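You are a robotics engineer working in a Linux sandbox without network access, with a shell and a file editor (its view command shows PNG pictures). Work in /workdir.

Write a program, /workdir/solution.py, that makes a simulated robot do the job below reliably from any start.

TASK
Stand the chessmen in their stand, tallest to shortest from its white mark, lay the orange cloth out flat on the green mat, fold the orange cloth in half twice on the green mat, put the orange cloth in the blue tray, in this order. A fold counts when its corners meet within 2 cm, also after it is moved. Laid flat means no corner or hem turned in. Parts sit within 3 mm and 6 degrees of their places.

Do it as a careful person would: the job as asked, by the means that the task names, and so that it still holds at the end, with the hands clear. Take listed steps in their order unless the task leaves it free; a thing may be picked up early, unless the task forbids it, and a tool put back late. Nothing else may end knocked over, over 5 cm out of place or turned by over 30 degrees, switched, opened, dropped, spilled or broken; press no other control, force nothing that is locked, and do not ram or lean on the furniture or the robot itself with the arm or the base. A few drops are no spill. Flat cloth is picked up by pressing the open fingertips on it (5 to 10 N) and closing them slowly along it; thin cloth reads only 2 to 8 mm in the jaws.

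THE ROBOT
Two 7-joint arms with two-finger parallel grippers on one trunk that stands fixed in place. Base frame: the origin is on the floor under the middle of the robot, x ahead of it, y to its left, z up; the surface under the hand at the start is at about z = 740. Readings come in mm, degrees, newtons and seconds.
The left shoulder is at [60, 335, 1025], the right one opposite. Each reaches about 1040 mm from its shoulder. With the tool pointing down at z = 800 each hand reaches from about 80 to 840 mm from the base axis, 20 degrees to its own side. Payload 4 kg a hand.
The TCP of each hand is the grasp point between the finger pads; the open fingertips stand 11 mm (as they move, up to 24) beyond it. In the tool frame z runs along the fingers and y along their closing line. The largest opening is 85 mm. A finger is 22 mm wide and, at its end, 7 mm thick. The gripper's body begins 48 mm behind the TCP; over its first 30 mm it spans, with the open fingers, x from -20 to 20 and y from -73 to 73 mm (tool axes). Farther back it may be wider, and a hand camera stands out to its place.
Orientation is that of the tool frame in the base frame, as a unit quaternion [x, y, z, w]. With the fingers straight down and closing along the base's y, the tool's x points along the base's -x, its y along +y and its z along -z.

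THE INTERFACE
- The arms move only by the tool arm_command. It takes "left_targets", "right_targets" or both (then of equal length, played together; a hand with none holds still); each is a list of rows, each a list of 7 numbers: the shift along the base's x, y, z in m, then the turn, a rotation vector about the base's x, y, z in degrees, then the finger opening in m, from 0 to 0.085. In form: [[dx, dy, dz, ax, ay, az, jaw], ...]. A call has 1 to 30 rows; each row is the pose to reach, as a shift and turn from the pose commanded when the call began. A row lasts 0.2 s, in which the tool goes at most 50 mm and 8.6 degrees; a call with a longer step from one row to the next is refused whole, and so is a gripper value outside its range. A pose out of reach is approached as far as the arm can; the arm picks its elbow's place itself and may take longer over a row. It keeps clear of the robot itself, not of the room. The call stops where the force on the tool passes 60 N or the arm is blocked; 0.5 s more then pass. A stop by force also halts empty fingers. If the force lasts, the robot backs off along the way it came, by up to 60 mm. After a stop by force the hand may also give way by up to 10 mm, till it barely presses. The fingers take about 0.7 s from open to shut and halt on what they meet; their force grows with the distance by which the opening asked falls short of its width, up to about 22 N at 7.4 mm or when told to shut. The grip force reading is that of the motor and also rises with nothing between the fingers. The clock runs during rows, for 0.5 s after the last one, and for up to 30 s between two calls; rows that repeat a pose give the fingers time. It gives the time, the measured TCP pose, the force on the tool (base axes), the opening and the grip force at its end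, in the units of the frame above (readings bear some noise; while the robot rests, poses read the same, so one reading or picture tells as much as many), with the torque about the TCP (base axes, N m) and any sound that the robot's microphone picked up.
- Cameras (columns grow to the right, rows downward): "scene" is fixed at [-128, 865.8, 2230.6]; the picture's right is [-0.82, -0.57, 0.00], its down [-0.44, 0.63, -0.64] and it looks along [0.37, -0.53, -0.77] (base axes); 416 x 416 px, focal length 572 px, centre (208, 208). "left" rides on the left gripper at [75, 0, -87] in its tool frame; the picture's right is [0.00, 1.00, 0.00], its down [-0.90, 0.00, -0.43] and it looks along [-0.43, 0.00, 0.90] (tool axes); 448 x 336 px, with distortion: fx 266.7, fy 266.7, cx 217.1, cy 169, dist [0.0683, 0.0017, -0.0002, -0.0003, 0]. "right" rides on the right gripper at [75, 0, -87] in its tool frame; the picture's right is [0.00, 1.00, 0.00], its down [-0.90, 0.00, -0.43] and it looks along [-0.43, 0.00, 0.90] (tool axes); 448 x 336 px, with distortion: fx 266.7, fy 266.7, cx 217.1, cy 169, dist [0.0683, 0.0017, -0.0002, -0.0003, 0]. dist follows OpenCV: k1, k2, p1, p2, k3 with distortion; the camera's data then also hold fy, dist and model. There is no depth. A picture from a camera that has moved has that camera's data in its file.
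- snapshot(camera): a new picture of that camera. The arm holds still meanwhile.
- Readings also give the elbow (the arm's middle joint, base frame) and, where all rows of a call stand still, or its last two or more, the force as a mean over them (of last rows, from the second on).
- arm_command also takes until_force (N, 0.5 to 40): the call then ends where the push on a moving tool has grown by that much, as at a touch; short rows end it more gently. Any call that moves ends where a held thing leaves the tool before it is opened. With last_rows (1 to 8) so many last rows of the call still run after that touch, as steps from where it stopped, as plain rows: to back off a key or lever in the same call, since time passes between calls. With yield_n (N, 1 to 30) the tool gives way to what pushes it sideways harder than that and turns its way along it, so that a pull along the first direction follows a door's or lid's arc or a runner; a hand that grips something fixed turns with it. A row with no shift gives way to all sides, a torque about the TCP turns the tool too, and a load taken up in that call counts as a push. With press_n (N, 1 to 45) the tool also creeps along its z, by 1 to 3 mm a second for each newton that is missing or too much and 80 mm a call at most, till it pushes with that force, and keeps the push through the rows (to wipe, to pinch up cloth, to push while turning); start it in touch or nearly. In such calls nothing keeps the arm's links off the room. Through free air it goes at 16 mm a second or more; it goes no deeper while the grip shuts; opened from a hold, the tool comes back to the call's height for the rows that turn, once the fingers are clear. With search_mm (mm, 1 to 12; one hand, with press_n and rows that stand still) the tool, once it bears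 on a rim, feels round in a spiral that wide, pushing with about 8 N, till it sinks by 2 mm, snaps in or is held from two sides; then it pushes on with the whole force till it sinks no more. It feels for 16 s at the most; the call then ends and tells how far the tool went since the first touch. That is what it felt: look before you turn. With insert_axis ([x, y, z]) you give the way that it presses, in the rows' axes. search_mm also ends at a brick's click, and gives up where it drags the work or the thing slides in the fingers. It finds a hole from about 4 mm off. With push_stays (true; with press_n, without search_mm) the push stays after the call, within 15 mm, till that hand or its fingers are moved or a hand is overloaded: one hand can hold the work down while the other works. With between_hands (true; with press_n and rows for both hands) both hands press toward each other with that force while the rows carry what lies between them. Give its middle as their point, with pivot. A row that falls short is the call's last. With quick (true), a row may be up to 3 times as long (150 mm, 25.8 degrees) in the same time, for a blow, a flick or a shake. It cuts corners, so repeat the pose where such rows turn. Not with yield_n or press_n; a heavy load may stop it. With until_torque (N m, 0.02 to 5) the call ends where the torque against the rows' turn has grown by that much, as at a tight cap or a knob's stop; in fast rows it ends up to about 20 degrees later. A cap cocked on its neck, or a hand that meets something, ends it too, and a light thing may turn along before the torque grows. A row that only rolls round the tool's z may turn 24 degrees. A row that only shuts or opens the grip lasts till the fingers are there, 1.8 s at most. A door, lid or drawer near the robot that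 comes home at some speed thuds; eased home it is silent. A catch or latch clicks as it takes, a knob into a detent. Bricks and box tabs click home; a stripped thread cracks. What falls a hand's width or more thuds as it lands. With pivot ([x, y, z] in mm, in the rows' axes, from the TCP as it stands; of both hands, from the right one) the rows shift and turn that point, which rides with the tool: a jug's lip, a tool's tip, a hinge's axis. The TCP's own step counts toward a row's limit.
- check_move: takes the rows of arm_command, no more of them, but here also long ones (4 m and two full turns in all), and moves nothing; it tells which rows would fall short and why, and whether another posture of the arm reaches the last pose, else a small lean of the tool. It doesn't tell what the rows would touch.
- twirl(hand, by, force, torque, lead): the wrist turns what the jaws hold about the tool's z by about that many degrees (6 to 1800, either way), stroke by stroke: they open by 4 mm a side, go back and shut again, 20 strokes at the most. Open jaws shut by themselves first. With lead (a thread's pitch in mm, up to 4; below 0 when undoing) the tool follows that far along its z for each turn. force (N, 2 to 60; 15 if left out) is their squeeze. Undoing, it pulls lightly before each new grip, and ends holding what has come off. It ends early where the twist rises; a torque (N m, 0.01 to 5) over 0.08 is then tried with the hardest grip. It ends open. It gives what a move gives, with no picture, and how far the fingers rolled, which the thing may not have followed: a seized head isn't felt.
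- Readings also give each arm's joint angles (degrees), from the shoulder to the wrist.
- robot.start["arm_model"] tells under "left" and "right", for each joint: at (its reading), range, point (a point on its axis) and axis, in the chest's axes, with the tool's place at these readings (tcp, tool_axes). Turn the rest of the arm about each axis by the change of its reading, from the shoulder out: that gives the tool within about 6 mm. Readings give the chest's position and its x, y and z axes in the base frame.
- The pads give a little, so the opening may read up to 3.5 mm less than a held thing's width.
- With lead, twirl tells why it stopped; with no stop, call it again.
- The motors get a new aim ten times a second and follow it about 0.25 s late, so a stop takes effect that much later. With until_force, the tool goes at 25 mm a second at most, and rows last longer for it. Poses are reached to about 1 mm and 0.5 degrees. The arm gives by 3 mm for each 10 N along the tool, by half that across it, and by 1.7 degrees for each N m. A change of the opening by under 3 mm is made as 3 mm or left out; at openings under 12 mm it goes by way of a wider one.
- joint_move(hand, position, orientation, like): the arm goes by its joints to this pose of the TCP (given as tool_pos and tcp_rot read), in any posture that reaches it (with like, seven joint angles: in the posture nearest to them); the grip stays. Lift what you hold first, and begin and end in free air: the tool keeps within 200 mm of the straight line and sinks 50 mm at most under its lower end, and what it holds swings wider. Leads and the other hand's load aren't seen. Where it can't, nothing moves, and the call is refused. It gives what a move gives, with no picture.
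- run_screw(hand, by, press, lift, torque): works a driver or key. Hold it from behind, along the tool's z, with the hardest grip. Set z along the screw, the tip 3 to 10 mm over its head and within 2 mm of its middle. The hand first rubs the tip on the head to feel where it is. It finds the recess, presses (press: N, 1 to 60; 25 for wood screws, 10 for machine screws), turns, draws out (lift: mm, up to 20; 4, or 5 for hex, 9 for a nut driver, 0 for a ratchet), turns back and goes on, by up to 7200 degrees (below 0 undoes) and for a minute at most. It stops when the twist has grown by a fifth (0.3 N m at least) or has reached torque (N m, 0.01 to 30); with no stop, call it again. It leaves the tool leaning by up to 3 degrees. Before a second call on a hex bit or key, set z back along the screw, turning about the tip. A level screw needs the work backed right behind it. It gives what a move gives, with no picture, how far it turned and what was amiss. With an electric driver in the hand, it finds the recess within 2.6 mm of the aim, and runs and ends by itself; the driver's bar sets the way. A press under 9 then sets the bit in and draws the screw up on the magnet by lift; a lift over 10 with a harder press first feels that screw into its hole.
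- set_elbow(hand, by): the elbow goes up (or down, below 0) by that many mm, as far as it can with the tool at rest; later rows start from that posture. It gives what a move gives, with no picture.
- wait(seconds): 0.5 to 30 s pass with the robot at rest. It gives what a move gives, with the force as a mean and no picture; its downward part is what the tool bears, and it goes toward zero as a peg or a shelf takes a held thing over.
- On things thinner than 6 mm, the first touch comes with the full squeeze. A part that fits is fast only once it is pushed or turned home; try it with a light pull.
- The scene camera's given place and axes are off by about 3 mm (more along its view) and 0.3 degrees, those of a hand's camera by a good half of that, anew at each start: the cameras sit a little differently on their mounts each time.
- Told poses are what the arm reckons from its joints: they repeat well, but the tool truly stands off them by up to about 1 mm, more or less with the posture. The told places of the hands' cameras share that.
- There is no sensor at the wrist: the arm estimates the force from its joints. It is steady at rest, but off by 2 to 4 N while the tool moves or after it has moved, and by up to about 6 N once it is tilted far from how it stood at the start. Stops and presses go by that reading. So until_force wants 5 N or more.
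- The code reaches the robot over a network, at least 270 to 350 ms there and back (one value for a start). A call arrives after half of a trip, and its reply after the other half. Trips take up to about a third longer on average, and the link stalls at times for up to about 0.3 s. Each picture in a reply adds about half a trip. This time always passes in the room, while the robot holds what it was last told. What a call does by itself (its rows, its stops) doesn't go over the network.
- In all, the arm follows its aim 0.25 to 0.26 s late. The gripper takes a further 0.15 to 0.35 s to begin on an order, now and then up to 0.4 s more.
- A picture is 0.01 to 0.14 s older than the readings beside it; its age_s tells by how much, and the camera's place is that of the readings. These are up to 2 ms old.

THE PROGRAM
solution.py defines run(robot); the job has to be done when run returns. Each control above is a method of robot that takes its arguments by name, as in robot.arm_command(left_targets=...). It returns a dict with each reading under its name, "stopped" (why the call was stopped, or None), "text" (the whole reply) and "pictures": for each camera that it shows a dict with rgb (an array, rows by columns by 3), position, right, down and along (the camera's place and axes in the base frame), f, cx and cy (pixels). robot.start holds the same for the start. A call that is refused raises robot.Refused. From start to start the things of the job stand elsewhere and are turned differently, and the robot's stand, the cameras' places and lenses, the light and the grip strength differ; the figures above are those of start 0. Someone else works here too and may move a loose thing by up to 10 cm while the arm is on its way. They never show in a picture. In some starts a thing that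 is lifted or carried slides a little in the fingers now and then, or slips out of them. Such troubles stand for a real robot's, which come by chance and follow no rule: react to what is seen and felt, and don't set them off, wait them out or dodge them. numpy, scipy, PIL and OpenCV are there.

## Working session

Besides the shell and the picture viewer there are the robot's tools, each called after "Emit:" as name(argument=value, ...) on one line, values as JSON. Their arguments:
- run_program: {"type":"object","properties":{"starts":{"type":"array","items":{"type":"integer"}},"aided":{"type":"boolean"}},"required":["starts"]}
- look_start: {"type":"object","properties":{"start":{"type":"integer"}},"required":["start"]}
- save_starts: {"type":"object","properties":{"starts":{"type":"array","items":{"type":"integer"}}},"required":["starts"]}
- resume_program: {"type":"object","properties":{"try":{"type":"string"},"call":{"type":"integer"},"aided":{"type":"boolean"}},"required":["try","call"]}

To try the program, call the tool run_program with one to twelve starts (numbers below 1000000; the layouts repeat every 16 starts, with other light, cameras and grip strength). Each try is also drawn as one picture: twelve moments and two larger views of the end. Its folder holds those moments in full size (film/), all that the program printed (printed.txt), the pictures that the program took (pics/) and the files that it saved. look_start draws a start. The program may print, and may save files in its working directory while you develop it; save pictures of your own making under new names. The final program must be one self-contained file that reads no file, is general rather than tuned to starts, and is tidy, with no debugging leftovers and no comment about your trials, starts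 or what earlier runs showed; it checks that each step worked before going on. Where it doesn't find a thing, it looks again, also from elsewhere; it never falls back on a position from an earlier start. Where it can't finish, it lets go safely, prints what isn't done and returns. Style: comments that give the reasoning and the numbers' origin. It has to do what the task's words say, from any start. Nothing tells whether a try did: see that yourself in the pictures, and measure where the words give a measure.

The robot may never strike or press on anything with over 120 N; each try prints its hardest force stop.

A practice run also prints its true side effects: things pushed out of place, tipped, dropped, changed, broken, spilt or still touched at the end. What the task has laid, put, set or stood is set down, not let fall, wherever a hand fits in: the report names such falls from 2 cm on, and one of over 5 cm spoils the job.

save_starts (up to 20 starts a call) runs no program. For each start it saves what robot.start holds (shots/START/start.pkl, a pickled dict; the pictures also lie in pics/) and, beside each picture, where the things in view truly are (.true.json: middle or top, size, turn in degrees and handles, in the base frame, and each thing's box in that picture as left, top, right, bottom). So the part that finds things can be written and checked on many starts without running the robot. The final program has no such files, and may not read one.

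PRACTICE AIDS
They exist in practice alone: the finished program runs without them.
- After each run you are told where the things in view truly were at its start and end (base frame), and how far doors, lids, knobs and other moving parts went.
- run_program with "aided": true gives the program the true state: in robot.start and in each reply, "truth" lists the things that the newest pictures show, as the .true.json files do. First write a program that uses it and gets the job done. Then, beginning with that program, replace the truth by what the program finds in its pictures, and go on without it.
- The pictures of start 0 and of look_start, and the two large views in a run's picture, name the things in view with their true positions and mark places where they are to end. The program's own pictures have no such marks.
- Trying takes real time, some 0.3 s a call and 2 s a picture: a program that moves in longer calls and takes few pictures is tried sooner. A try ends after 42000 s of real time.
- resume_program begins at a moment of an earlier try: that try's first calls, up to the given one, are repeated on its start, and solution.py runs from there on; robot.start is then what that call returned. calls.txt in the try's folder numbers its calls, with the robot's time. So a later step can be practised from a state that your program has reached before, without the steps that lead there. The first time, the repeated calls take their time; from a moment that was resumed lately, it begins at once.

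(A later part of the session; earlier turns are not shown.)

```bash
cd /workdir && ls runs | tail -8 && ls runs/039_start2 && cat runs/039_start2/log.txt | cut -c1-260 | head -80
```

```text
038_start11
038_start13
038_start14
038_start2
038_start3
038_start4
038_start6
039_start2
calls.txt
film
film.png
log.txt
map_001_scan.jpg
map_001_scan.pkl
map_002_close.jpg
map_003_close.jpg
map_004_scan.jpg
map_004_scan.pkl
map_005_scan.jpg
map_005_scan.pkl
map_006_scan.jpg
map_006_scan.pkl
pics
printed.txt
solution.py
  go t264 l [386 21 944] y0 l0 F [1.3 1. 0.4] w85.2
  go t267 l [521 19 945] y0 l0 F [2.6 1.6 0.1] w85.2
  go t269 l [659 20 943] y0 l0 F [0.4 1. 2.1] w85.2
MAP 1 scan t269 open 0.97 [[[362 163] 0.99 F e2] [[362 -129] 0.99 F e1] [[657 -135] 0.99 F e2] [[656 158] 0.99 F e2]] | [[[656 160 749] [362 165 745] [362 -128 745] [656 -133 746]] 749.00 0.99]
fold left 8.03
fold right 0.00
  go t274 l [642 136 861] y89 l0 F [-0.9 0.1 -0.1] w50.4 r [641 -112 859] y-91 l0 F [-0.4 0.9 2.4] w50.4
  go t276 l [641 136 767] y89 l0 F [-0.1 1.2 3.9] w50.4 r [642 -112 767] y-91 l0 F [-0.2 -0.2 2.6] w50.4
  press t278 l [641 136 767] y89 l0 F [-1.3 1.5 5.9] w50.4 r [642 -113 766] y-91 l0 F [-1.4 -0.4 5.5] w50.7
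  pinch t286 l [640 135 770] y89 l0 F [-2. 1.7 8.2] w2.4 r [641 -111 770] y-91 l0 F [-1.7 0.3 6.8] w2.7
  lifted t288 l [641 136 794] y89 l0 F [1. 0.3 2.3] w2.4 r [642 -113 795] y-91 l0 F [-0.3 0.5 1.2] w2.7
  go t291 l [526 138 883] y89 l0 F [1.3 -0.1 0.2] w2.4 r [526 -110 882] y-91 l0 F [-0.1 0.5 3.5] w2.7
MAP 2 close t291 open 0.03 [[[389 164] 0.99 F e5]] | [[[527 161 861] [385 163 745] [385 -131 745] [527 -124 861]] 878.00 0.56]
near left [362. 163.1] [[389.4 164.4]]
MAP 3 close t291 open 0.04 [[[382 -128] 0.99 F e4]] | [[[527 161 861] [385 163 745] [385 -131 745] [527 -124 860]] 878.00 0.56]
near right [361.9 -129.4] [[382. -127.7]]
  go t295 l [436 143 775] y89 l1 F [1.9 0.7 -0.1] w2.4 r [430 -108 774] y-91 l0 F [-0.2 0.7 2. ] w2.7
  let go t297 l [392 144 864] y89 l0 F [-0.7 1.8 0.2] w45.3 r [385 -107 865] y-91 l0 F [0.5 0.4 2.7] w45.3
FOLD1 {'left': array([389.4, 164.4]), 'right': array([382. , -127.7])} [[[388 163 748] [385 163 745] [385 -131 745] [390 -124 760]] top 760.00 max 294.02 pairs 8.60]
slide {'left': (array([408.9, 147. ]), array([0., 0.])), 'right': (array([402.4, -111.1]), array([0., 0.]))}
  go t300 l [409 147 863] y89 l0 F [0.7 2.1 0.8] w14.4 r [403 -111 862] y-91 l0 F [-0.8 2.1 1.8] w14.1
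  go t302 l [409 147 772] y89 l0 F [-0.6 2.9 4.7] w14.4 r [402 -111 771] y-91 l0 F [0.1 -0.9 4.1] w14.1
  press t303 l [409 147 772] y89 l0 F [-0.5 2.4 4. ] w14.4 r [402 -111 771] y-91 l0 F [0.4 -0.9 4.1] w14.1
  drawn t305 l [409 147 772] y89 l0 F [-0.4 2.4 4. ] w14.4 r [402 -111 771] y-91 l0 F [0.3 -1. 4.3] w14.1
  go t307 l [410 147 862] y89 l0 F [0.5 0.2 -0.2] w14.4 r [402 -111 863] y-91 l0 F [-0.2 0.7 3.4] w14.1
  go t315 l [409 147 863] y89 l0 F [1.5 1.1 -0.9] w14.4
  go t318 l [386 20 944] y0 l0 F [0.8 -1.1 0.6] w84.9
  go t322 l [523 20 944] y-0 l0 F [1.4 2. 1.2] w84.9
MAP 4 scan t322 open 0.51 [[[375 155] 0.99 F e2] [[383 -142] 0.99 F e5]] | [[[375 157 747] [385 163 745] [384 -131 745] [383 -137 758]] 762.00 0.53]
LAYERS [453.3 11.2] 1.05 [150.9 307.1] [[[-1 0] [0 -1] [73.9 74.4]] [[-1 0] [0 1] [74.9 75.4]] [[0 1] [1 0] [147. 147.5]] [[0 1] [-1 0] [149. 145.5]] [[0 -1] [-1 0] [149. 149.5]] [[0 -1] [1 0] [151.5 151.5]] [[1 0] [0 1] [73.9 nan]] [[1 0] [0 -1] [72.9 nan]]]
fold 2 [1.63 1.48]
  go t333 r [404 -274 936] y1 l3 F [0.4 0.9 2.2] w45.3 l [511 25 939] y181 l12 F [1.6 2.2 0.4] w44.7
  go t336 r [404 -126 861] y1 l3 F [-0.2 1.4 2.8] w45.3 l [512 -126 863] y181 l12 F [0.8 2.2 0.8] w44.7
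  go t338 r [404 -125 769] y1 l2 F [-0.8 0.6 3.3] w45.3 l [511 -126 770] y181 l13 F [2.7 1.6 -0.4] w44.7
  press t339 r [404 -125 767] y1 l2 F [-1. 0.8 8. ] w45.3 l [511 -127 768] y181 l12 F [1.9 2.2 9.5] w45.6
  swept t342 r [405 -104 771] y1 l2 F [1.9 -2.6 9.9] w2.4 l [507 -109 772] y180 l12 F [-1.2 -3.3 10.4] w2.1
  go t346 r [399 108 775] y1 l3 F [4.3 0.8 2.8] w2.4 l [507 110 775] y181 l13 F [-5.5 -1.2 8.3] w1.5
OVER2 [[[365 148 747] [388 162 745] [432 14 783] [380 108 757]] top 788.00 max 154.40 pairs 107.42]
  let go t348 l [509 149 861] y182 l13 F [1.7 2.3 0.2] w44.7 r [396 144 864] y1 l3 F [-0.2 0.1 2.2] w45.3
FOLD2 [[[362 149 748] [387 163 745] [472 7 746] [395 109 770]] top 784.00 max 179.62 pairs 127.80]
  go t351 l [509 269 941] y182 l13 F [0.9 0.5 -0.4] w44.7 r [396 24 944] y1 l3 F [0.4 1.9 2.2] w45.3
slide {'right': (array([394. , 141.2]), array([0., 0.]))}
  go t362 r [393 141 863] y1 l0 F [-0.9 2. 2.2] w14.4
  go t364 r [395 142 773] y1 l0 F [-0.9 1.5 6.5] w14.4
  press t366 r [395 142 773] y1 l0 F [-0.1 1.2 4.2] w14.4
  drawn t367 r [395 142 773] y1 l0 F [0. 1.3 3.7] w14.4
  go t369 r [394 141 863] y1 l0 F [-1.8 0.4 2.9] w14.4
  go t371 r [462 84 943] y0 l0 F [0.2 1.6 2.3] w85.2
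MAP 5 scan t371 open 0.26 [[[360 149] 0.99 F e2] [[474 1] 0.75 F e7] [[393 99] 0.74  e1] [[393 46] 0.71  e54] [[389 46] 0.40  e54]] | [[[362 149 747] [387 163 745] [472 7 746] [393 100 759]] 783.00 0.26]
LAYERS [454.3 87. ] 6.82 [170.6 164.3] [[[-1 0] [0 -1] [76.8 70.3]] [[-1 0] [0 1] [84.8 60.3]] [[0 1] [1 0] [80.6 45.1]] [[0 1] [-1 0] [81.6 75.1]] [[0 -1] [-1 0] [65.6 nan]] [[0 -1] [1 0] [52.6 nan]] [[1 0] [0 1] [69.8 nan]] [[1 0] [0 -1] [58.8 nan]]]
tray [431.5 -342. ] 4.40
  go t379 r [451 41 861] y7 l3 F [0.4 -0.4 2.3] w45.3
  go t381 r [451 40 771] y7 l4 F [-1.2 1.3 4.4] w45.6
  press t382 r [451 41 770] y7 l4 F [-1.7 0. 9.8] w45.6
  swept t385 r [450 60 772] y7 l3 F [-0.7 -3.9 10.7] w6.0
SWEPT3 [[[365 163 745] [390 173 745] [467 61 745] [383 111 757]] top 788.00 max 144.25 pairs 97.75]
  go t390 r [426 -290 810] y5 l0 F [-0.7 2. 3.4] w4.8
OVER3 [[[346 -183 741] [368 -175 741] [443 -291 783] [359 -227 777]] top 818.00 max 145.17 pairs 105.60]
  go t393 r [435 -378 775] y-9 l0 F [-0.5 3.7 6.8] w4.8
DOWN3 [[[375 -248 753] [390 -246 755] [451 -383 748] [376 -310 757]] top 788.00 max 154.92 pairs 104.66]
  let go t396 r [436 -397 864] y-9 l0 F [-1. 0.7 3.2] w44.7
  go t398 r [441 -342 943] y-3 l0 F [0.2 0.7 2.7] w84.9
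MAP 6 scan t398 open 0.28 [[[378 -262] 0.99 F e1] [[378 -328] 0.74  e4] [[375 -377] 0.73  e53] [[375 -379] 0.41  e54] [[529 -388] 0.41  e99]] | [[[378 -262 747] [395 -256 745] [440 -432 745] [377 -325 757]] 785.00 0.27]
LAYERS [448.8 -353. ] -6.20 [158.3 177.3] [[[-1 0] [0 -1] [78.7 71.2]] [[-1 0] [0 1] [79.2 80.2]] [[0 1] [1 0] [84.1 84.6]] [[0 1] [-1 0] [88.1 83.6]] [[0 -1] [-1 0] [68.6 nan]] [[0 -1] [1 0] [64.6 nan]] [[1 0] [0 1] [74.7 nan]] [[1 0] [0 -1] [66.2 nan]]]
```

```bash
cd /workdir && wc -l dev/parts/* && cat dev/parts/85_fold.py && cat dev/parts/e5.py 2>/dev/null || cat dev/e5.py
```

```text
   203 dev/parts/10_motion.py
   172 dev/parts/20_camera.py
    75 dev/parts/25_room.py
   280 dev/parts/30_chess_sight.py
    82 dev/parts/40_station.py
   330 dev/parts/50_chess.py
   182 dev/parts/60_cloth_sight.py
   241 dev/parts/70_cloth_moves.py
   189 dev/parts/80_spread.py
    98 dev/parts/85_fold.py
   166 dev/parts/base0.py
    16 dev/parts/dbg.py
    54 dev/parts/dbg2.py
    21 dev/parts/e1.py
    14 dev/parts/e2.py
    28 dev/parts/e3.py
    20 dev/parts/e4.py
     5 dev/parts/e5.py
     8 dev/parts/exp1.py
     5 dev/parts/run.py
  2189 total


# ---- Steps 3 and 4: the folds, and the way into the tray

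class Folding:
    """Folds the far hem onto the near one, then the right edge onto the left one. The last crease so faces the tray,
    and the packet is drawn into it by that crease: hanging, its layers would shift."""
    SWEEP_JAW, SWEPT = 45.0, 37.0           # the outer finger stands 8 mm outside an edge, so this much is gathered

    def __init__(self, work):
        self.work, self.at = work, work.at

    def arc(self, poses, starts, ends, stations):
        """Carries along the line from start to end; stations: (part of the way, height of the fingertips)."""
        self.work.carry({hand: [in_reach(hand, pose.but(jaw=0.0).with_tips(
            starts[hand] + (ends[hand] - starts[hand]) * part, MAT_TOP + height)) for part, height in stations]
            for hand, pose in poses.items()}, step=25.0, rest=1)

    def once(self, flat):
        work, poses = self.work, {}
        far, near = dict(zip(HANDS, flat.tips[::3])), dict(zip(HANDS, flat.tips[1:3]))
        way = unit(sum(near.values()) - sum(far.values()))
        for hand in HANDS:
            along = unit(far[OTHER[hand]] - far[hand])
            poses[hand], cost = work.plan_hem_hold(hand, far[hand] + along * Outline.HOLD, way, along, 0.0,
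                                                   self.at.home(OTHER[hand]))
            LOG("fold", hand, cost)
        work.hover(poses)
        work.pinch(poses)
        starts = {hand: self.at.pose(hand).tips[:2] for hand in HANDS}
        self.arc(poses, starts, {hand: starts[hand] + way * 210.0 for hand in HANDS}, ((0.05, 30.0), (0.4, 115.0), (0.55, 115.0)))
        for hand in HANDS:
            close = ClothMap([self.at.look(hand)], near[hand] - 70.0, near[hand] + 70.0)
            MAP(work, close, "close")
            found = [corner.tip for corner in close.corners() if corner.score > SURE and corner.inward @ way < -0.4]
            LOG("near", hand, near[hand], found)
            near[hand] = found[0] if found else near[hand] - way * 23.0
        ends = {hand: near[hand] + unit(near[OTHER[hand]] - near[hand]) * (Outline.HOLD - 1.5) - way * 48.0 for hand in HANDS}
        self.arc(poses, starts, ends, ((0.65, 110.0), (0.93, 28.0), (1.0, 7.0)))
        work.let_go(way)
        self.at.shoot("left"); LOG("FOLD1", near, TC(self.at))  # DEBUG
        work.slide({hand: (near[hand] + unit(near[OTHER[hand]] - near[hand]) * 17.0 - way * 20.0, np.zeros(2)) for hand in HANDS})
        return Layers(work.scan_mat(70.0), self.at.mat.turn)

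    def plan_sweep(self, hand, place, inward, camera_way, tilt, lean, other):
        """The outer finger stands lower by the tilt, on the mat beside the layers; the hand leans toward its camera."""
        return self.work.plan_touch(hand, place + inward * (self.SWEPT - self.SWEEP_JAW / 2), camera_way, self.SWEEP_JAW,
                                    {0: 0.0}, other, camera_way * lean - inward * tilt)

    def twice(self, half):
        work, plans = self.work, []
        u = toward(half.frame.turn)
        way = across(u)
        holds = [half.corner(-1, -1) + u * 22.0, half.corner(1, -1) - u * 22.0]
        goals = [half.corner(-1, 1) + u * 22.0 - way * 51.0, half.corner(1, 1) - u * 22.0 - way * 51.0]
        for hands in (HANDS, HANDS[::-1]):
            poses, cost = {}, 0.0
            for hand, hold, goal, camera_way, lean in zip(hands, holds, goals, (-u, u), (0.0, 12.0)):
                poses[hand], awkward = self.plan_sweep(hand, hold, way, camera_way, 2.5, lean, poses.get(hands[0], self.at.home(hands[1])))
                cost += awkward + (poses[hand] is not None and max(strain(hand, poses[hand].with_tips(goal, MAT_TOP + 60.0)) + 50.0, 0.0) / 10.0)
            plans.append((cost, poses, dict(zip(hands, holds)), dict(zip(hands, goals))))
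        LOG("fold 2", [plan[0] for plan in plans])
        cost, poses, holds, goals = min(plans, key=lambda plan: plan[0])
        # The hands turn while they are still apart, each on its own side.
        self.at.go_home(*HANDS)
        work.go({hand: [in_reach(hand, pose.but(by=(0.0, 150.0 * SIDE[hand], 170.0)))] for hand, pose in poses.items()})
        work.hover(poses)
        work.sweep(poses, way)
        self.arc(poses, {hand: hold + way * self.SWEPT for hand, hold in holds.items()}, goals,
                 ((0.05, 22.0), (0.4, 106.0), (0.6, 106.0), (0.93, 31.0), (1.0, 10.0)))
        self.at.shoot("left"); LOG("OVER2", TC(self.at))  # DEBUG
        work.let_go(way, 35.0)
        self.at.shoot("left"); LOG("FOLD2", TC(self.at))  # DEBUG
        work.go({hand: [in_reach(hand, self.at.pose(hand).but(by=(0.0, 120.0 * SIDE[hand], 80.0)))] for hand in HANDS})
        self.at.go_home("left")
        work.slide({"right": (half.corner(-1, 1) + (u - way) * 18.0, np.zeros(2))})
        return Layers(work.scan("right", half.frame.out((0.0, 73.0)) - 75.0, half.frame.out((0.0, 73.0)) + 75.0), self.at.mat.turn)

    def pack(self, packet):
        work = self.work
        views = [(*work.tray.middle + (x, 0.0), 0.0) for x in (-40.0,)]
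        work.tray = tray = find_flat(self.at.survey("right", 0, views), blue, TRAY_RIM - 5.0, TRAY_SIZE)
        LOG("tray", tray.middle, tray.turn)
        inward = across(toward(packet.frame.turn))
        crease = (packet.corner(-1, -1) + packet.corner(1, -1)) / 2
        pose, cost = self.plan_sweep("right", crease, inward, across(inward), 3.5, 0.0, None)
        work.hover({"right": pose})
        work.sweep({"right": pose}, inward)
        self.at.shoot("right"); LOG("SWEPT3", TC(self.at))  # DEBUG
        start, turn = crease + inward * self.SWEPT, pose.yaw + wrap(tray.turn - packet.frame.turn, 90.0)
        way = [work.carrying("right", start - inward * along, height, pose.yaw) for along, height in ((5.0, 15.0), (35.0, 45.0))]
        way += [work.carrying("right", tray.out((0.0, y)), height, turn) for y, height in ((170.0, 46.0), (50.0, 46.0))]
        work.carry({"right": way}, step=20.0)
        self.at.shoot("right"); LOG("OVER3", TC(self.at))  # DEBUG
        work.carry({"right": [work.carrying("right", tray.out((0.0, y)), height, turn) for y, height in ((0.0, 31.0), (-30.0, 12.0), (-38.0, 6.0))]}, step=15.0)
        self.at.shoot("right"); LOG("DOWN3", TC(self.at))  # DEBUG
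        work.let_go(-across(toward(tray.turn)) * 0.9, 20.0)
        return Layers(work.scan("right", tray.middle - (75.0, 100.0), tray.middle + (75.0, 100.0)), tray.turn)
def run(robot):
    at,w=setup(robot); f=Folding(w)
    h=f.once(Outline(w.scan_mat())); SIDES(h)
    p=f.twice(h); SIDES(p)
    SIDES(f.pack(p))
```

```bash
cd /workdir && cat dev/parts/70_cloth_moves.py
```

```text
# ---- Handling the cloth

TRAY_SIZE, TRAY_RIM = 200.0, TABLE + 25.0


def hand_points(pose):
    """Points on a hand's gripper, wrist and camera, for the other hand to keep clear of."""
    half, tip = pose.jaw / 2, tip_length(pose.jaw)
    rings = [(11, half + 8, tip), (20, half + 45, tip - 60), (38, 73, tip - 100), (50, 50, tip - 130), (50, 50, tip - 220)]
    points = [(x * u, y * v, z) for x, y, z in rings for u in (-1, 0, 1) for v in (-1, 0, 1)]
    points += [(x, y, z) for x in (60, 100) for y in (-35, 0, 35) for z in (-70, -130)]
    return pose.p + np.array(points) @ pose.axes.T


class ClothWork:
    """The looks and moves that the three cloth steps share."""
    PINCH_JAW = 50.0
    ANY_WAY = {turn: abs(turn) / 90.0 for turn in range(-165, 181, 15)}
    HOVER = 95.0                            # fingertips over the mat: clear of a heap and of the chessmen

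    def __init__(self, station, fixed):
        self.at, self.fixed = station, fixed            # fixed: points of the stand, the chessmen and the leaflet
        self.tray, self.map = None, None

    # -- Looking

    def scan(self, hand, low, high):
        """Maps that part of the table in strips, each seen from near enough for the stripe to show."""
        low, high, pictures = np.array(low), np.array(high), []
        counts = np.ceil((high - low) / (155.0, 430.0))
        xs, ys = [a + (b - a) * (np.arange(count) + 0.5) / count for a, b, count in zip(low, high, counts)]
        now = self.at.pose(hand)
        if now.tips[2] < MAT_TOP + self.HOVER:
            self.go({hand: [in_reach(hand, now.with_tips(now.tips[:2], MAT_TOP + self.HOVER))]})
        for x in sorted(xs, key=lambda x: x * np.sign(xs.mean() - now.p[0])):
            for y in ys:
                pose = Pose((x + 10.0, y, MAT_TOP + 200.0), np.clip(0.0, *yaw_range(hand, (x, y))))
                while strain(hand, pose) > 0 and pose.p[0] > x - 90.0:       # the view reaches on between the fingers
                    pose = pose.but(by=(-10.0, 0.0, 0.0))
                self.go({hand: [in_reach(hand, pose)]}, rest=1)
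                pictures.append(self.at.look(hand))
        self.map = ClothMap(pictures, low - 30.0, high + 30.0)
        MAP(self, self.map, "scan", pictures)
        if self.map.openness < 0.05:
            raise LookAgain("the cloth isn't there")
        return self.map

    def find_cloth(self, turn):
        """Finds the cloth and the tray in wide views, and maps the cloth from close by."""
        self.at.go_home("left")
        pictures = self.at.survey("right", turn)
        self.tray = find_flat(pictures, blue, TRAY_RIM - 5.0, TRAY_SIZE) or self.tray
        grid = Grid(*WORK_AREA, 6.0)
        found = grid.xy[largest(grid.mean(pictures, orange, MAT_TOP + 10.0) > 0.4)]
        if len(found) * grid.step ** 2 < 0.1 * CLOTH_SIDE ** 2:
            raise LookAgain("the cloth isn't in view")
        return self.scan("right", found.min(axis=0) - 15.0, found.max(axis=0) + 15.0)

    def scan_mat(self, farthest=205.0):
        """Maps the mat, up to so far beyond its middle. The hand on its side reaches farthest over it."""
        middle = self.at.mat.middle
        hand = "left" if middle[1] > 0 else "right"
        self.at.go_home(OTHER[hand])
        if self.scan(hand, middle - 205.0, middle + (farthest, 205.0)).cut_off:
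            raise LookAgain("the cloth isn't all on the mat")
        return self.map

    # -- Moving

    def go(self, ways, **options):
        stopped = self.at.follow(ways, **options)
        STATE(self, "go", *ways)
        if stopped:
            raise LookAgain(stopped)

    def carry(self, ways, **options):
        """Moves hands that hold the cloth. So light a thing can leave the fingers without a stop."""
        self.go(ways, **options)
        if not all(self.holds(hand) for hand in ways):
            raise LookAgain("the cloth isn't in the fingers")

    def obstacles(self, other):
        points = [self.fixed, hand_points(other)]
        if self.tray is not None:
            rim = np.linspace(-0.5, 0.5, 15) * TRAY_SIZE
            points.append(self.tray.out([point for a in rim for b in rim[[0, -1]]
                                         for point in ((a, b, TRAY_RIM), (b, a, TRAY_RIM))]))
        # Beyond the cloth and the mat, the room isn't known to be free.
        limit = max(self.map.points[:, 0].max(initial=0.0), self.at.mat.middle[0] + MAT_SIZE) + 5.0
        points.append(np.moveaxis(np.mgrid[limit:limit + 1, -700:700:30, TABLE:TABLE + 200:30], 0, -1).reshape(-1, 3))
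        return np.concatenate(points)

    def is_free(self, xy):
        """Whether the table is known to be bare around that place."""
        points = self.obstacles(self.at.home("left"))
        return self.at.mat.within(xy)[0] > -MAT_SIZE / 2 - 20.0 and np.linalg.norm(points[:, :2] - xy, axis=1).min() > 35.0

    def plan_touch(self, hand, xy, camera_way, jaw, turns, other=None, lean=(0.0, 0.0)):
        """A pose with both fingertips on that place, the camera about that way, and how awkward it is.
        turns: {degrees by which the hand may be turned from that: what that costs}."""
        low, high = yaw_range(hand, xy)
        obstacles, plans = self.obstacles(other or self.at.pose(OTHER[hand])), [(None, math.inf)]
        obstacles = obstacles[np.linalg.norm(obstacles[:, :2] - xy, axis=1) < 260.0]
        for turn, cost in turns.items():
            yaw = low + (heading(camera_way) - 180.0 + turn - low) % 360.0
            if yaw <= high and cost < min(cost for _, cost in plans):
                pose = Pose((0, 0, 0), yaw, lean, jaw).with_tips(xy, self.at.ground(xy))
                pose = in_reach(hand, pose, True, 35)
                tight = 10.0 - min(clearance(pose, obstacles), clearance(pose.but(by=UP * 60.0), obstacles))
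                plans.append((pose, cost + norm(pose.lean) / 10.0 + max(strain(hand, pose), 0.0) + max(tight, 0.0)))
        return min(plans, key=lambda plan: plan[1])

    def plan_hem_hold(self, hand, place, inward, camera_way, lean, other):
        """As plan_touch, for a ridge along the hem: one finger stands 10 mm outside it, the other 40 mm inside."""
        along = across(inward) * np.sign(across(inward) @ camera_way)
        pose, cost = self.plan_touch(hand, place + inward * 15.0, along, self.PINCH_JAW, {0: 0.0}, other, -along * lean)
        outer, inner = self.at.ground(place + np.outer((-14.0, 44.0), inward))
        return pose, cost + (1.0 if outer < inner else 6.0 if outer > inner else 0.0)     # the mat's edge is a step

    def hover(self, poses):
        ways = {}
        for hand, pose in poses.items():
            now = self.at.pose(hand)
            ways[hand] = [in_reach(hand, now.with_tips(now.tips[:2], max(now.tips[2], MAT_TOP + self.HOVER))),
                          in_reach(hand, pose.with_tips(pose.tips[:2], MAT_TOP + self.HOVER))]
        self.go(ways, rest=1)

    def press(self, poses, force):
        """Sets the fingertips on the cloth."""
        self.go({hand: [pose.but(by=UP * 2.5)] for hand, pose in poses.items()}, step=18.0)
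        self.at.shift({hand: [(0, 0, 0, pose.jaw)] * 3 for hand, pose in poses.items()}, press_n=force)
        STATE(self, "press", *poses)

    def pinch(self, poses):
        """Shuts the pressed fingers step by step, which gathers a ridge, and lifts that a little.
        The last step is long, as the jaws reopen for one under 12 mm. Quite flat cloth may not buckle the first time,
        and a single layer (1 mm) in the jaws is a mere tip, which won't bear the cloth."""
        for _ in range(3):
            self.press(poses, 7.0)
            self.at.shift({hand: [(0, 0, 0, jaw) for jaw in (40.0, 28.0, 14.0, 0.0, 0.0, 0.0)] for hand in poses}, press_n=7.0)
            STATE(self, "pinch", *poses)
            self.at.shift({hand: [(0, 0, z, 0.0) for z in (3.0, 3.0, 8.0, 16.0, 28.0)] for hand in poses})
            STATE(self, "lifted", *poses)
            poses = {hand: pose for hand, pose in poses.items() if self.at.width(hand) < 1.4}
            if not poses:
                return
            LOG("MISSED", list(poses))
            self.go({hand: [pose.but(by=UP * 30.0)] for hand, pose in poses.items()}, rest=3)
        raise LookAgain("the fingers took no cloth")

    def sweep(self, poses, inward):
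        """Pinches all layers at an edge: the inner finger stays put while the outer one sweeps them up against it."""
        self.press(poses, 10.0)
        self.at.shift({hand: [(*inward * (pose.jaw - jaw) / 2, tip_length(jaw) - tip_length(pose.jaw), jaw)
                              for jaw in (30.0, 15.0) + (0.0,) * 5] for hand, pose in poses.items()})
        STATE(self, "swept", *poses)
        if not all(self.holds(hand) for hand in poses):
            raise LookAgain("the fingers took no cloth")

    def holds(self, hand):
        return self.at.jaw[hand] == 0.0 and self.at.width(hand) > 1.0

    def rise(self, *hands):
        poses = {hand: self.at.pose(hand) for hand in hands}
        self.go({hand: [in_reach(hand, pose.with_tips(pose.tips[:2], max(pose.tips[2], MAT_TOP + self.HOVER)))]
                 for hand, pose in poses.items()})

    def slide(self, strokes):
        """strokes: {hand: (place, shift)}. Presses the top layer down there and draws it along: the pads grip it
        better than what lies under it. The hands turn as little as there is room for."""
        poses = {}
        for hand, (place, _) in strokes.items():
            pose, cost = self.plan_touch(hand, place, toward(self.at.pose(hand).yaw + 180.0), 14.0, self.ANY_WAY,
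                                         poses.get(OTHER[hand], self.at.home(OTHER[hand]) if len(strokes) > 1 else None))
            if cost > 15.0:
                raise LookAgain("there is no room for the hand")
            poses[hand] = pose
        LOG("slide", strokes)
        self.hover(poses)
        self.press(poses, 4.0)
        count = max(math.ceil(max(norm(shift) for _, shift in strokes.values()) / 5.0), 1)
        self.at.shift({hand: [(*shift * min(row / count, 1.0), 0.0, 14.0) for row in range(1, count + 3)]
                       for hand, (_, shift) in strokes.items()}, press_n=4.0)
        STATE(self, "drawn", *poses)
        self.rise(*poses)

    def let_go(self, way, on=45.0):
        """Opens the hands while they go on that way: the ridges fall forward and unfold, clear of the rear fingers."""
        hands = [hand for hand in HANDS if self.at.jaw[hand] == 0.0]
        self.at.shift({hand: [(*way * 20.0, 0.0, 45.0)] * 2 + [(*way * on, z, 45.0) for z in (10.0, 30.0, 60.0, 90.0)]
                       for hand in hands})
        STATE(self, "let go", *hands)

    def carrying(self, hand, xy, height, yaw, lean=(0.0, 0.0)):
        """The shut hand with its fingertips so high over the mat."""
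        pose = Pose((0, 0, 0), np.clip(yaw, *yaw_range(hand, xy)), lean, 0.0)
        return in_reach(hand, pose.with_tips(xy, MAT_TOP + height))

    def put_down(self):
        """Lays on the mat what a hand still holds, and lets go."""
        for hand in HANDS:
            if self.holds(hand):
                now, xy = self.at.pose(hand), self.at.mat.out((60.0, 60.0 * SIDE[hand]))
                if now.tips[2] > MAT_TOP + 50.0:
                    self.at.move(hand, self.carrying(hand, xy, 30.0, now.yaw))
            self.at.shift({hand: [(0, 0, 0, self.PINCH_JAW)] * 3})
            self.at.go_home(hand)


class Curtain:
    """The cloth between both hands. turn is the way from the right hand to the left one; both lean outward."""

    def __init__(self, work, lean):
        self.work, self.at, self.lean = work, work.at, lean
        self.middle, self.span, self.turn = self.measure()
        # The ridges in the fingers are to run along the line between the hands.
        self.twists = {hand: 180.0 * round((self.at.pose(hand).yaw - self.turn) / 180.0) for hand in HANDS}

    def measure(self):
        left, right = (self.at.pose(hand).tips[:2] for hand in HANDS)
        return (left + right) / 2, norm(left - right), 90.0 + wrap(heading(left - right) - 90.0)

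    def ways(self, stations):
        """stations: (middle, height of the fingertips, turn)"""
        return {hand: [self.work.carrying(hand, middle + SIDE[hand] * toward(turn) * self.span / 2, height,
                                          turn + self.twists[hand], SIDE[hand] * toward(turn) * self.lean)
                       for middle, height, turn in stations] for hand in HANDS}

    def carry(self, stations, **options):
        self.work.carry(self.ways(stations), **options)

    def hang(self, middle, turn, widest):
        """Lifts the cloth clear of the mat before it goes far, and moves the hands apart till it is taut."""
        self.carry([(self.middle + (middle - self.middle) * part, height, self.turn + (turn - self.turn) * part)
                    for part, height in ((0.0, 90.0), (0.15, 200.0), (0.6, CLOTH_SIDE), (1.0, CLOTH_SIDE))], rest=2)
        self.span = max(widest, self.span + 4.0)
        taut = self.at.follow(self.ways([(middle, CLOTH_SIDE, turn)]), step=2.5, until_force=6.0)
        STATE(self.work, "taut", *HANDS)
        self.span = self.measure()[1] - (3.0 if taut else 0.0)
```

```bash
cd /workdir && cat dev/parts/60_cloth_sight.py
```

```text
# ---- Seeing the cloth

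CLOTH_SIDE = 295.0
HEM = 6.0                                   # from an edge to the middle of the dark stripe along it
SURE = 0.6                                  # a corner's least score: creases that cross reach about half


class Corner:
    """A corner's tip, the ways of its two hems, how surely it is a corner, and whether nothing lies under it."""

    def __init__(self, tip, hems, score, free):
        self.tip, self.hems, self.score, self.free = tip, hems, score, free
        self.inward = unit(hems[0] + hems[1])

    def inside(self, depth):
        return self.tip + self.inward * depth


class ClothMap:
    """The cloth and its hem stripe from above, in cells of 1 mm, each from the picture that sees it best."""

    def __init__(self, pictures, low, high, z=MAT_TOP + 2.0):
        self.grid = Grid(low, high, 1.0)
        points = self.grid.at(z)
        layers = [picture.sample(points, picture.rgb, picture.free) for picture in pictures]
        merits = np.array([(free > 0.99) / np.linalg.norm(points - picture.position, axis=-1)
                           for picture, (_, free) in zip(pictures, layers)])
        self.seen = merits.max(axis=0) > 0
        rgb = np.take_along_axis(np.array([rgb for rgb, _ in layers]), merits.argmax(axis=0)[None, ..., None], 0)[0]
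        rgb = cv2.GaussianBlur(rgb * self.seen[..., None], (0, 0), 0.9)
        self.rgb = rgb  # DEBUG
        self.cloth = ndimage.binary_opening((orange(rgb) > 0.5) & self.seen, iterations=2)
        self.cloth &= largest(ndimage.binary_dilation(self.cloth, iterations=6))
        self.stripe = self.find_stripe(rgb)
        # The way the stripe runs, as a complex number of twice its angle, so that forward and back agree.
        slope = ndimage.gaussian_filter(self.stripe, 1.0, (1, 0)) + 1j * ndimage.gaussian_filter(self.stripe, 1.0, (0, 1))
        self.course = -ndimage.gaussian_filter(slope ** 2, 1.8) / (ndimage.gaussian_filter(abs(slope) ** 2, 1.8) + 1e-4)

    def find_stripe(self, rgb):
        """The stripe is a thin dip in green, of which cloth, mat and table have about as much.
        So is a crease, but that lies in a broad red glow."""
        disc = cv2.getStructuringElement(cv2.MORPH_ELLIPSE, (9, 9))
        red, green_part = np.log(rgb[..., 0] + 10.0), np.log(rgb[..., 1] + 10.0)
        dip = cv2.morphologyEx(green_part, cv2.MORPH_BLACKHAT, disc)
        hue = cv2.morphologyEx(green_part - red, cv2.MORPH_CLOSE, disc)
        glow = np.median(hue[self.cloth]) - hue if self.cloth.any() else hue
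        return ramp(dip, 0.06, 0.2) * (1.0 - ramp(glow, 0.05, 0.14)) * ndimage.binary_erosion(self.cloth)

    def read(self, image, xy):
        """That map's values at those places; 0 off the map."""
        cells = np.round(np.moveaxis(np.asarray(xy) - self.grid.low, -1, 0))
        return ndimage.map_coordinates(np.float32(image), cells.reshape(2, -1), order=0).reshape(cells.shape[1:])

    @property
    def points(self):
        return self.grid.xy[self.cloth]

    @property
    def openness(self):
        return self.cloth.sum() / CLOTH_SIDE ** 2

    @property
    def cut_off(self):
        return (self.cloth & ~ndimage.binary_erosion(self.seen, iterations=4)).any()

    def along_stripe(self, xy, ways):
        """How much the stripe shows at those places, or 1 mm beside them, and runs those ways."""
        doubled = (ways[..., 0] + 1j * ways[..., 1]) ** 2
        agreement = self.read(self.course.real, xy) * doubled.real + self.read(self.course.imag, xy) * doubled.imag
        return self.read(cv2.dilate(np.float32(self.stripe), np.ones((3, 3))), xy) * ramp(agreement, 0.3, 0.7)

    def corners(self):
        """Places from which the stripe runs on in two ways about square to each other, and in no other."""
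        places = self.grid.xy[ndimage.binary_dilation(self.stripe > 0.4)]
        if not len(places):
            return []
        ways = np.array([toward(angle) for angle in range(0, 360, 10)])[:, None]
        rays = self.along_stripe(places[:, None, None] + ways * np.arange(5.0, 26.0, 2.0)[:, None], ways)
        arms = np.minimum(rays[..., :5].mean(axis=-1), rays[..., 5:].mean(axis=-1))
        behind = np.roll(rays[..., 1:5].mean(axis=-1), 18, axis=1)
        scores = np.array([(np.minimum(arms, np.roll(arms, -steps, 1)) - np.maximum(behind, np.roll(behind, -steps, 1)))
                           * (1.0 - 0.03 * (steps - 8.5) ** 2) for steps in range(6, 12)]).transpose(1, 0, 2)
        best, found = scores.max(axis=(1, 2)), []
        while best.max() > 0.3:
            # The scores have a flat top: take its middle.
            near = np.linalg.norm(places - places[np.argmax(best)], axis=1) < 10.0
            index, steps, first = np.nonzero(scores[near] > 0.93 * best.max())
            vertex = places[near][index].mean(axis=0)
            hems = [unit(ways[turn % 36, 0].sum(axis=0)) for turn in (first, first + steps + 6)]
            outer = [not self.read(self.cloth, vertex + np.outer((6, 12, 18), hem) + side * across(hem) * 12.0).any()
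                     for hem, side in zip(hems, (-1, 1))]
            # A hem that is folded over bends like a corner, but has its flap on one outer side.
            tip = vertex - unit(hems[0] + hems[1]) * HEM * math.sqrt(2)
            found.append(Corner(tip, hems, best.max() * (0.75, 0.5, 1.0)[sum(outer)], all(outer)))
            best[near] = 0.0
        return sorted(found, key=lambda corner: -corner.score)


class Outline:
    """The cloth's rim, a point to each mm with the cloth on its left, and where it is a hem rather than a fold."""
    HOLD = 22.0                             # from a corner to where a hem is held: a finger's width

    def __init__(self, cloth):
        self.cloth = cloth
        rims, _ = cv2.findContours(np.uint8(cloth.cloth), cv2.RETR_EXTERNAL, cv2.CHAIN_APPROX_NONE)
        rim = ndimage.gaussian_filter1d(cloth.grid.place(max(rims, key=len)[:, 0, ::-1]), 2.0, axis=0, mode="wrap")
        run = np.cumsum(np.linalg.norm(rim - np.roll(rim, 1, axis=0), axis=1))
        self.points = np.column_stack([np.interp(np.arange(run[-1]), run, part, period=run[-1]) for part in rim.T])
        ways = ndimage.gaussian_filter1d(self.points, 5.0, axis=0, order=1, mode="wrap")
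        self.ways = ways / (np.linalg.norm(ways, axis=1, keepdims=True) + 1e-9)
        self.inward = self.ways[:, ::-1] * (-1.0, 1.0)
        self.corners = sorted((corner for corner in cloth.corners() if corner.free and corner.score > SURE),
                              key=lambda corner: heading(corner.tip - self.points.mean(axis=0)) % 360.0)
        self.to_corner = np.min([np.full(len(ways), np.inf)] + [np.linalg.norm(self.points - corner.tip, axis=1)
                                                                for corner in self.corners], axis=0)
        inside = self.points[:, None] + self.inward[:, None] * np.arange(2.0, 2 * HEM)[:, None]
        striped = cloth.along_stripe(inside, self.ways[:, None]).max(axis=1) > 0.3
        self.hem = ndimage.median_filter(striped | (self.to_corner < 16.0), 15, mode="wrap")

    @property
    def tips(self):
        return np.array([corner.tip for corner in self.corners])

    @property
    def sides(self):
        return np.linalg.norm(np.roll(self.tips, -1, axis=0) - self.tips, axis=1)

    def foothold(self, xy, margin):
        """The place nearest to xy that lies on the cloth, that far from its rim, or as far as it gets."""
        depth = ndimage.distance_transform_edt(self.cloth.cloth)
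        inner = self.cloth.grid.xy[depth >= min(margin, depth.max())]
        return inner[np.argmin(np.linalg.norm(inner - xy, axis=1))]

    def stretches(self, shortest):
        """(first point, last point, merit) for two hands to hold one hem by, the best one of each hem."""
        straight = (np.roll(self.ways, 5, axis=0) * np.roll(self.ways, -5, axis=0)).sum(axis=1) > 0.8
        holds = np.flatnonzero(ndimage.minimum_filter1d(self.hem & straight, 27, mode="wrap"))[::2]
        if not len(holds):
            return []
        # A stripe where the inner finger will stand is that of a second layer, which would be pinched along.
        under_finger = [self.points[holds] + self.inward[holds] * depth + self.ways[holds] * beside
                        for depth in range(16, 48, 2) for beside in (-6, 0, 6)]
        worth = (25.0 * (self.to_corner[holds] < self.HOLD + 10.0)
                 - 40.0 * ramp(self.cloth.read(self.cloth.stripe, under_finger).sum(axis=0), 1.5, 4.0))
        chords = self.points[holds][None] - self.points[holds][:, None]
        spans, runs = np.linalg.norm(chords, axis=-1) + 1e-6, (holds[None] - holds[:, None]) % len(self.hem)
        along = np.minimum((chords * self.ways[holds][None]).sum(axis=-1),
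                           (chords * self.ways[holds][:, None]).sum(axis=-1)) / spans
        gaps = np.cumsum(np.tile(~self.hem, 2))
        merits = spans + worth[None] + worth[:, None] - 0.8 * (gaps[holds[:, None] + runs] - gaps[holds[:, None]])
        merits[(spans < shortest) | (spans > CLOTH_SIDE - 25.0) | (runs > 1.15 * spans) | (along < 0.8)] = -np.inf
        found = []
        while merits.max() > 0:
            first, last = np.unravel_index(np.argmax(merits), merits.shape)
            found.append((holds[first], holds[last], merits[first, last]))
            merits[chords @ unit(chords[first, last]) > 0.7 * spans] = -np.inf
        return found


class Layers:
    """A folded cloth from above. Its frame is that of the rectangle round it, the first axis nearest to turn."""

    def __init__(self, cloth, turn):
        middle, _, angle = cv2.minAreaRect(np.float32(cloth.points))
        self.cloth, self.frame = cloth, Frame(middle, turn + wrap(angle - turn, 90.0))
        self.half = np.ptp(self.frame.within(cloth.points), axis=0) / 2

    def side(self, way, end):
        """How far out that way the outermost layer reaches near that end of the side, and the top layer's hem
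        (nan if no stripe shows). The stripes of lower layers can only show outside the top one's."""
        way, end = np.array(way, float), np.array(end, float)
        outs, alongs = self.half @ abs(way) + np.arange(-45.0, 4.0), self.half @ abs(end) - np.arange(18.0, 46.0, 2.0)
        places = self.frame.out(outs[:, None, None] * way + alongs[:, None] * end)
        outer = outs[0] - 0.5 + np.median(self.cloth.read(self.cloth.cloth, places).sum(axis=0))
        striped = self.cloth.along_stripe(places, self.frame.out(end) - self.frame.middle).mean(axis=1) > 0.45
        return outer, outs[np.argmax(striped)] + HEM + 2.0 if striped.any() else math.nan

    def corner(self, x, y, top=False):
        """The corner that way (each 1 or -1) of the outline, or of the top layer."""
        return self.frame.out((x * self.side((x, 0), (0, y))[top], y * self.side((0, y), (x, 0))[top]))
```

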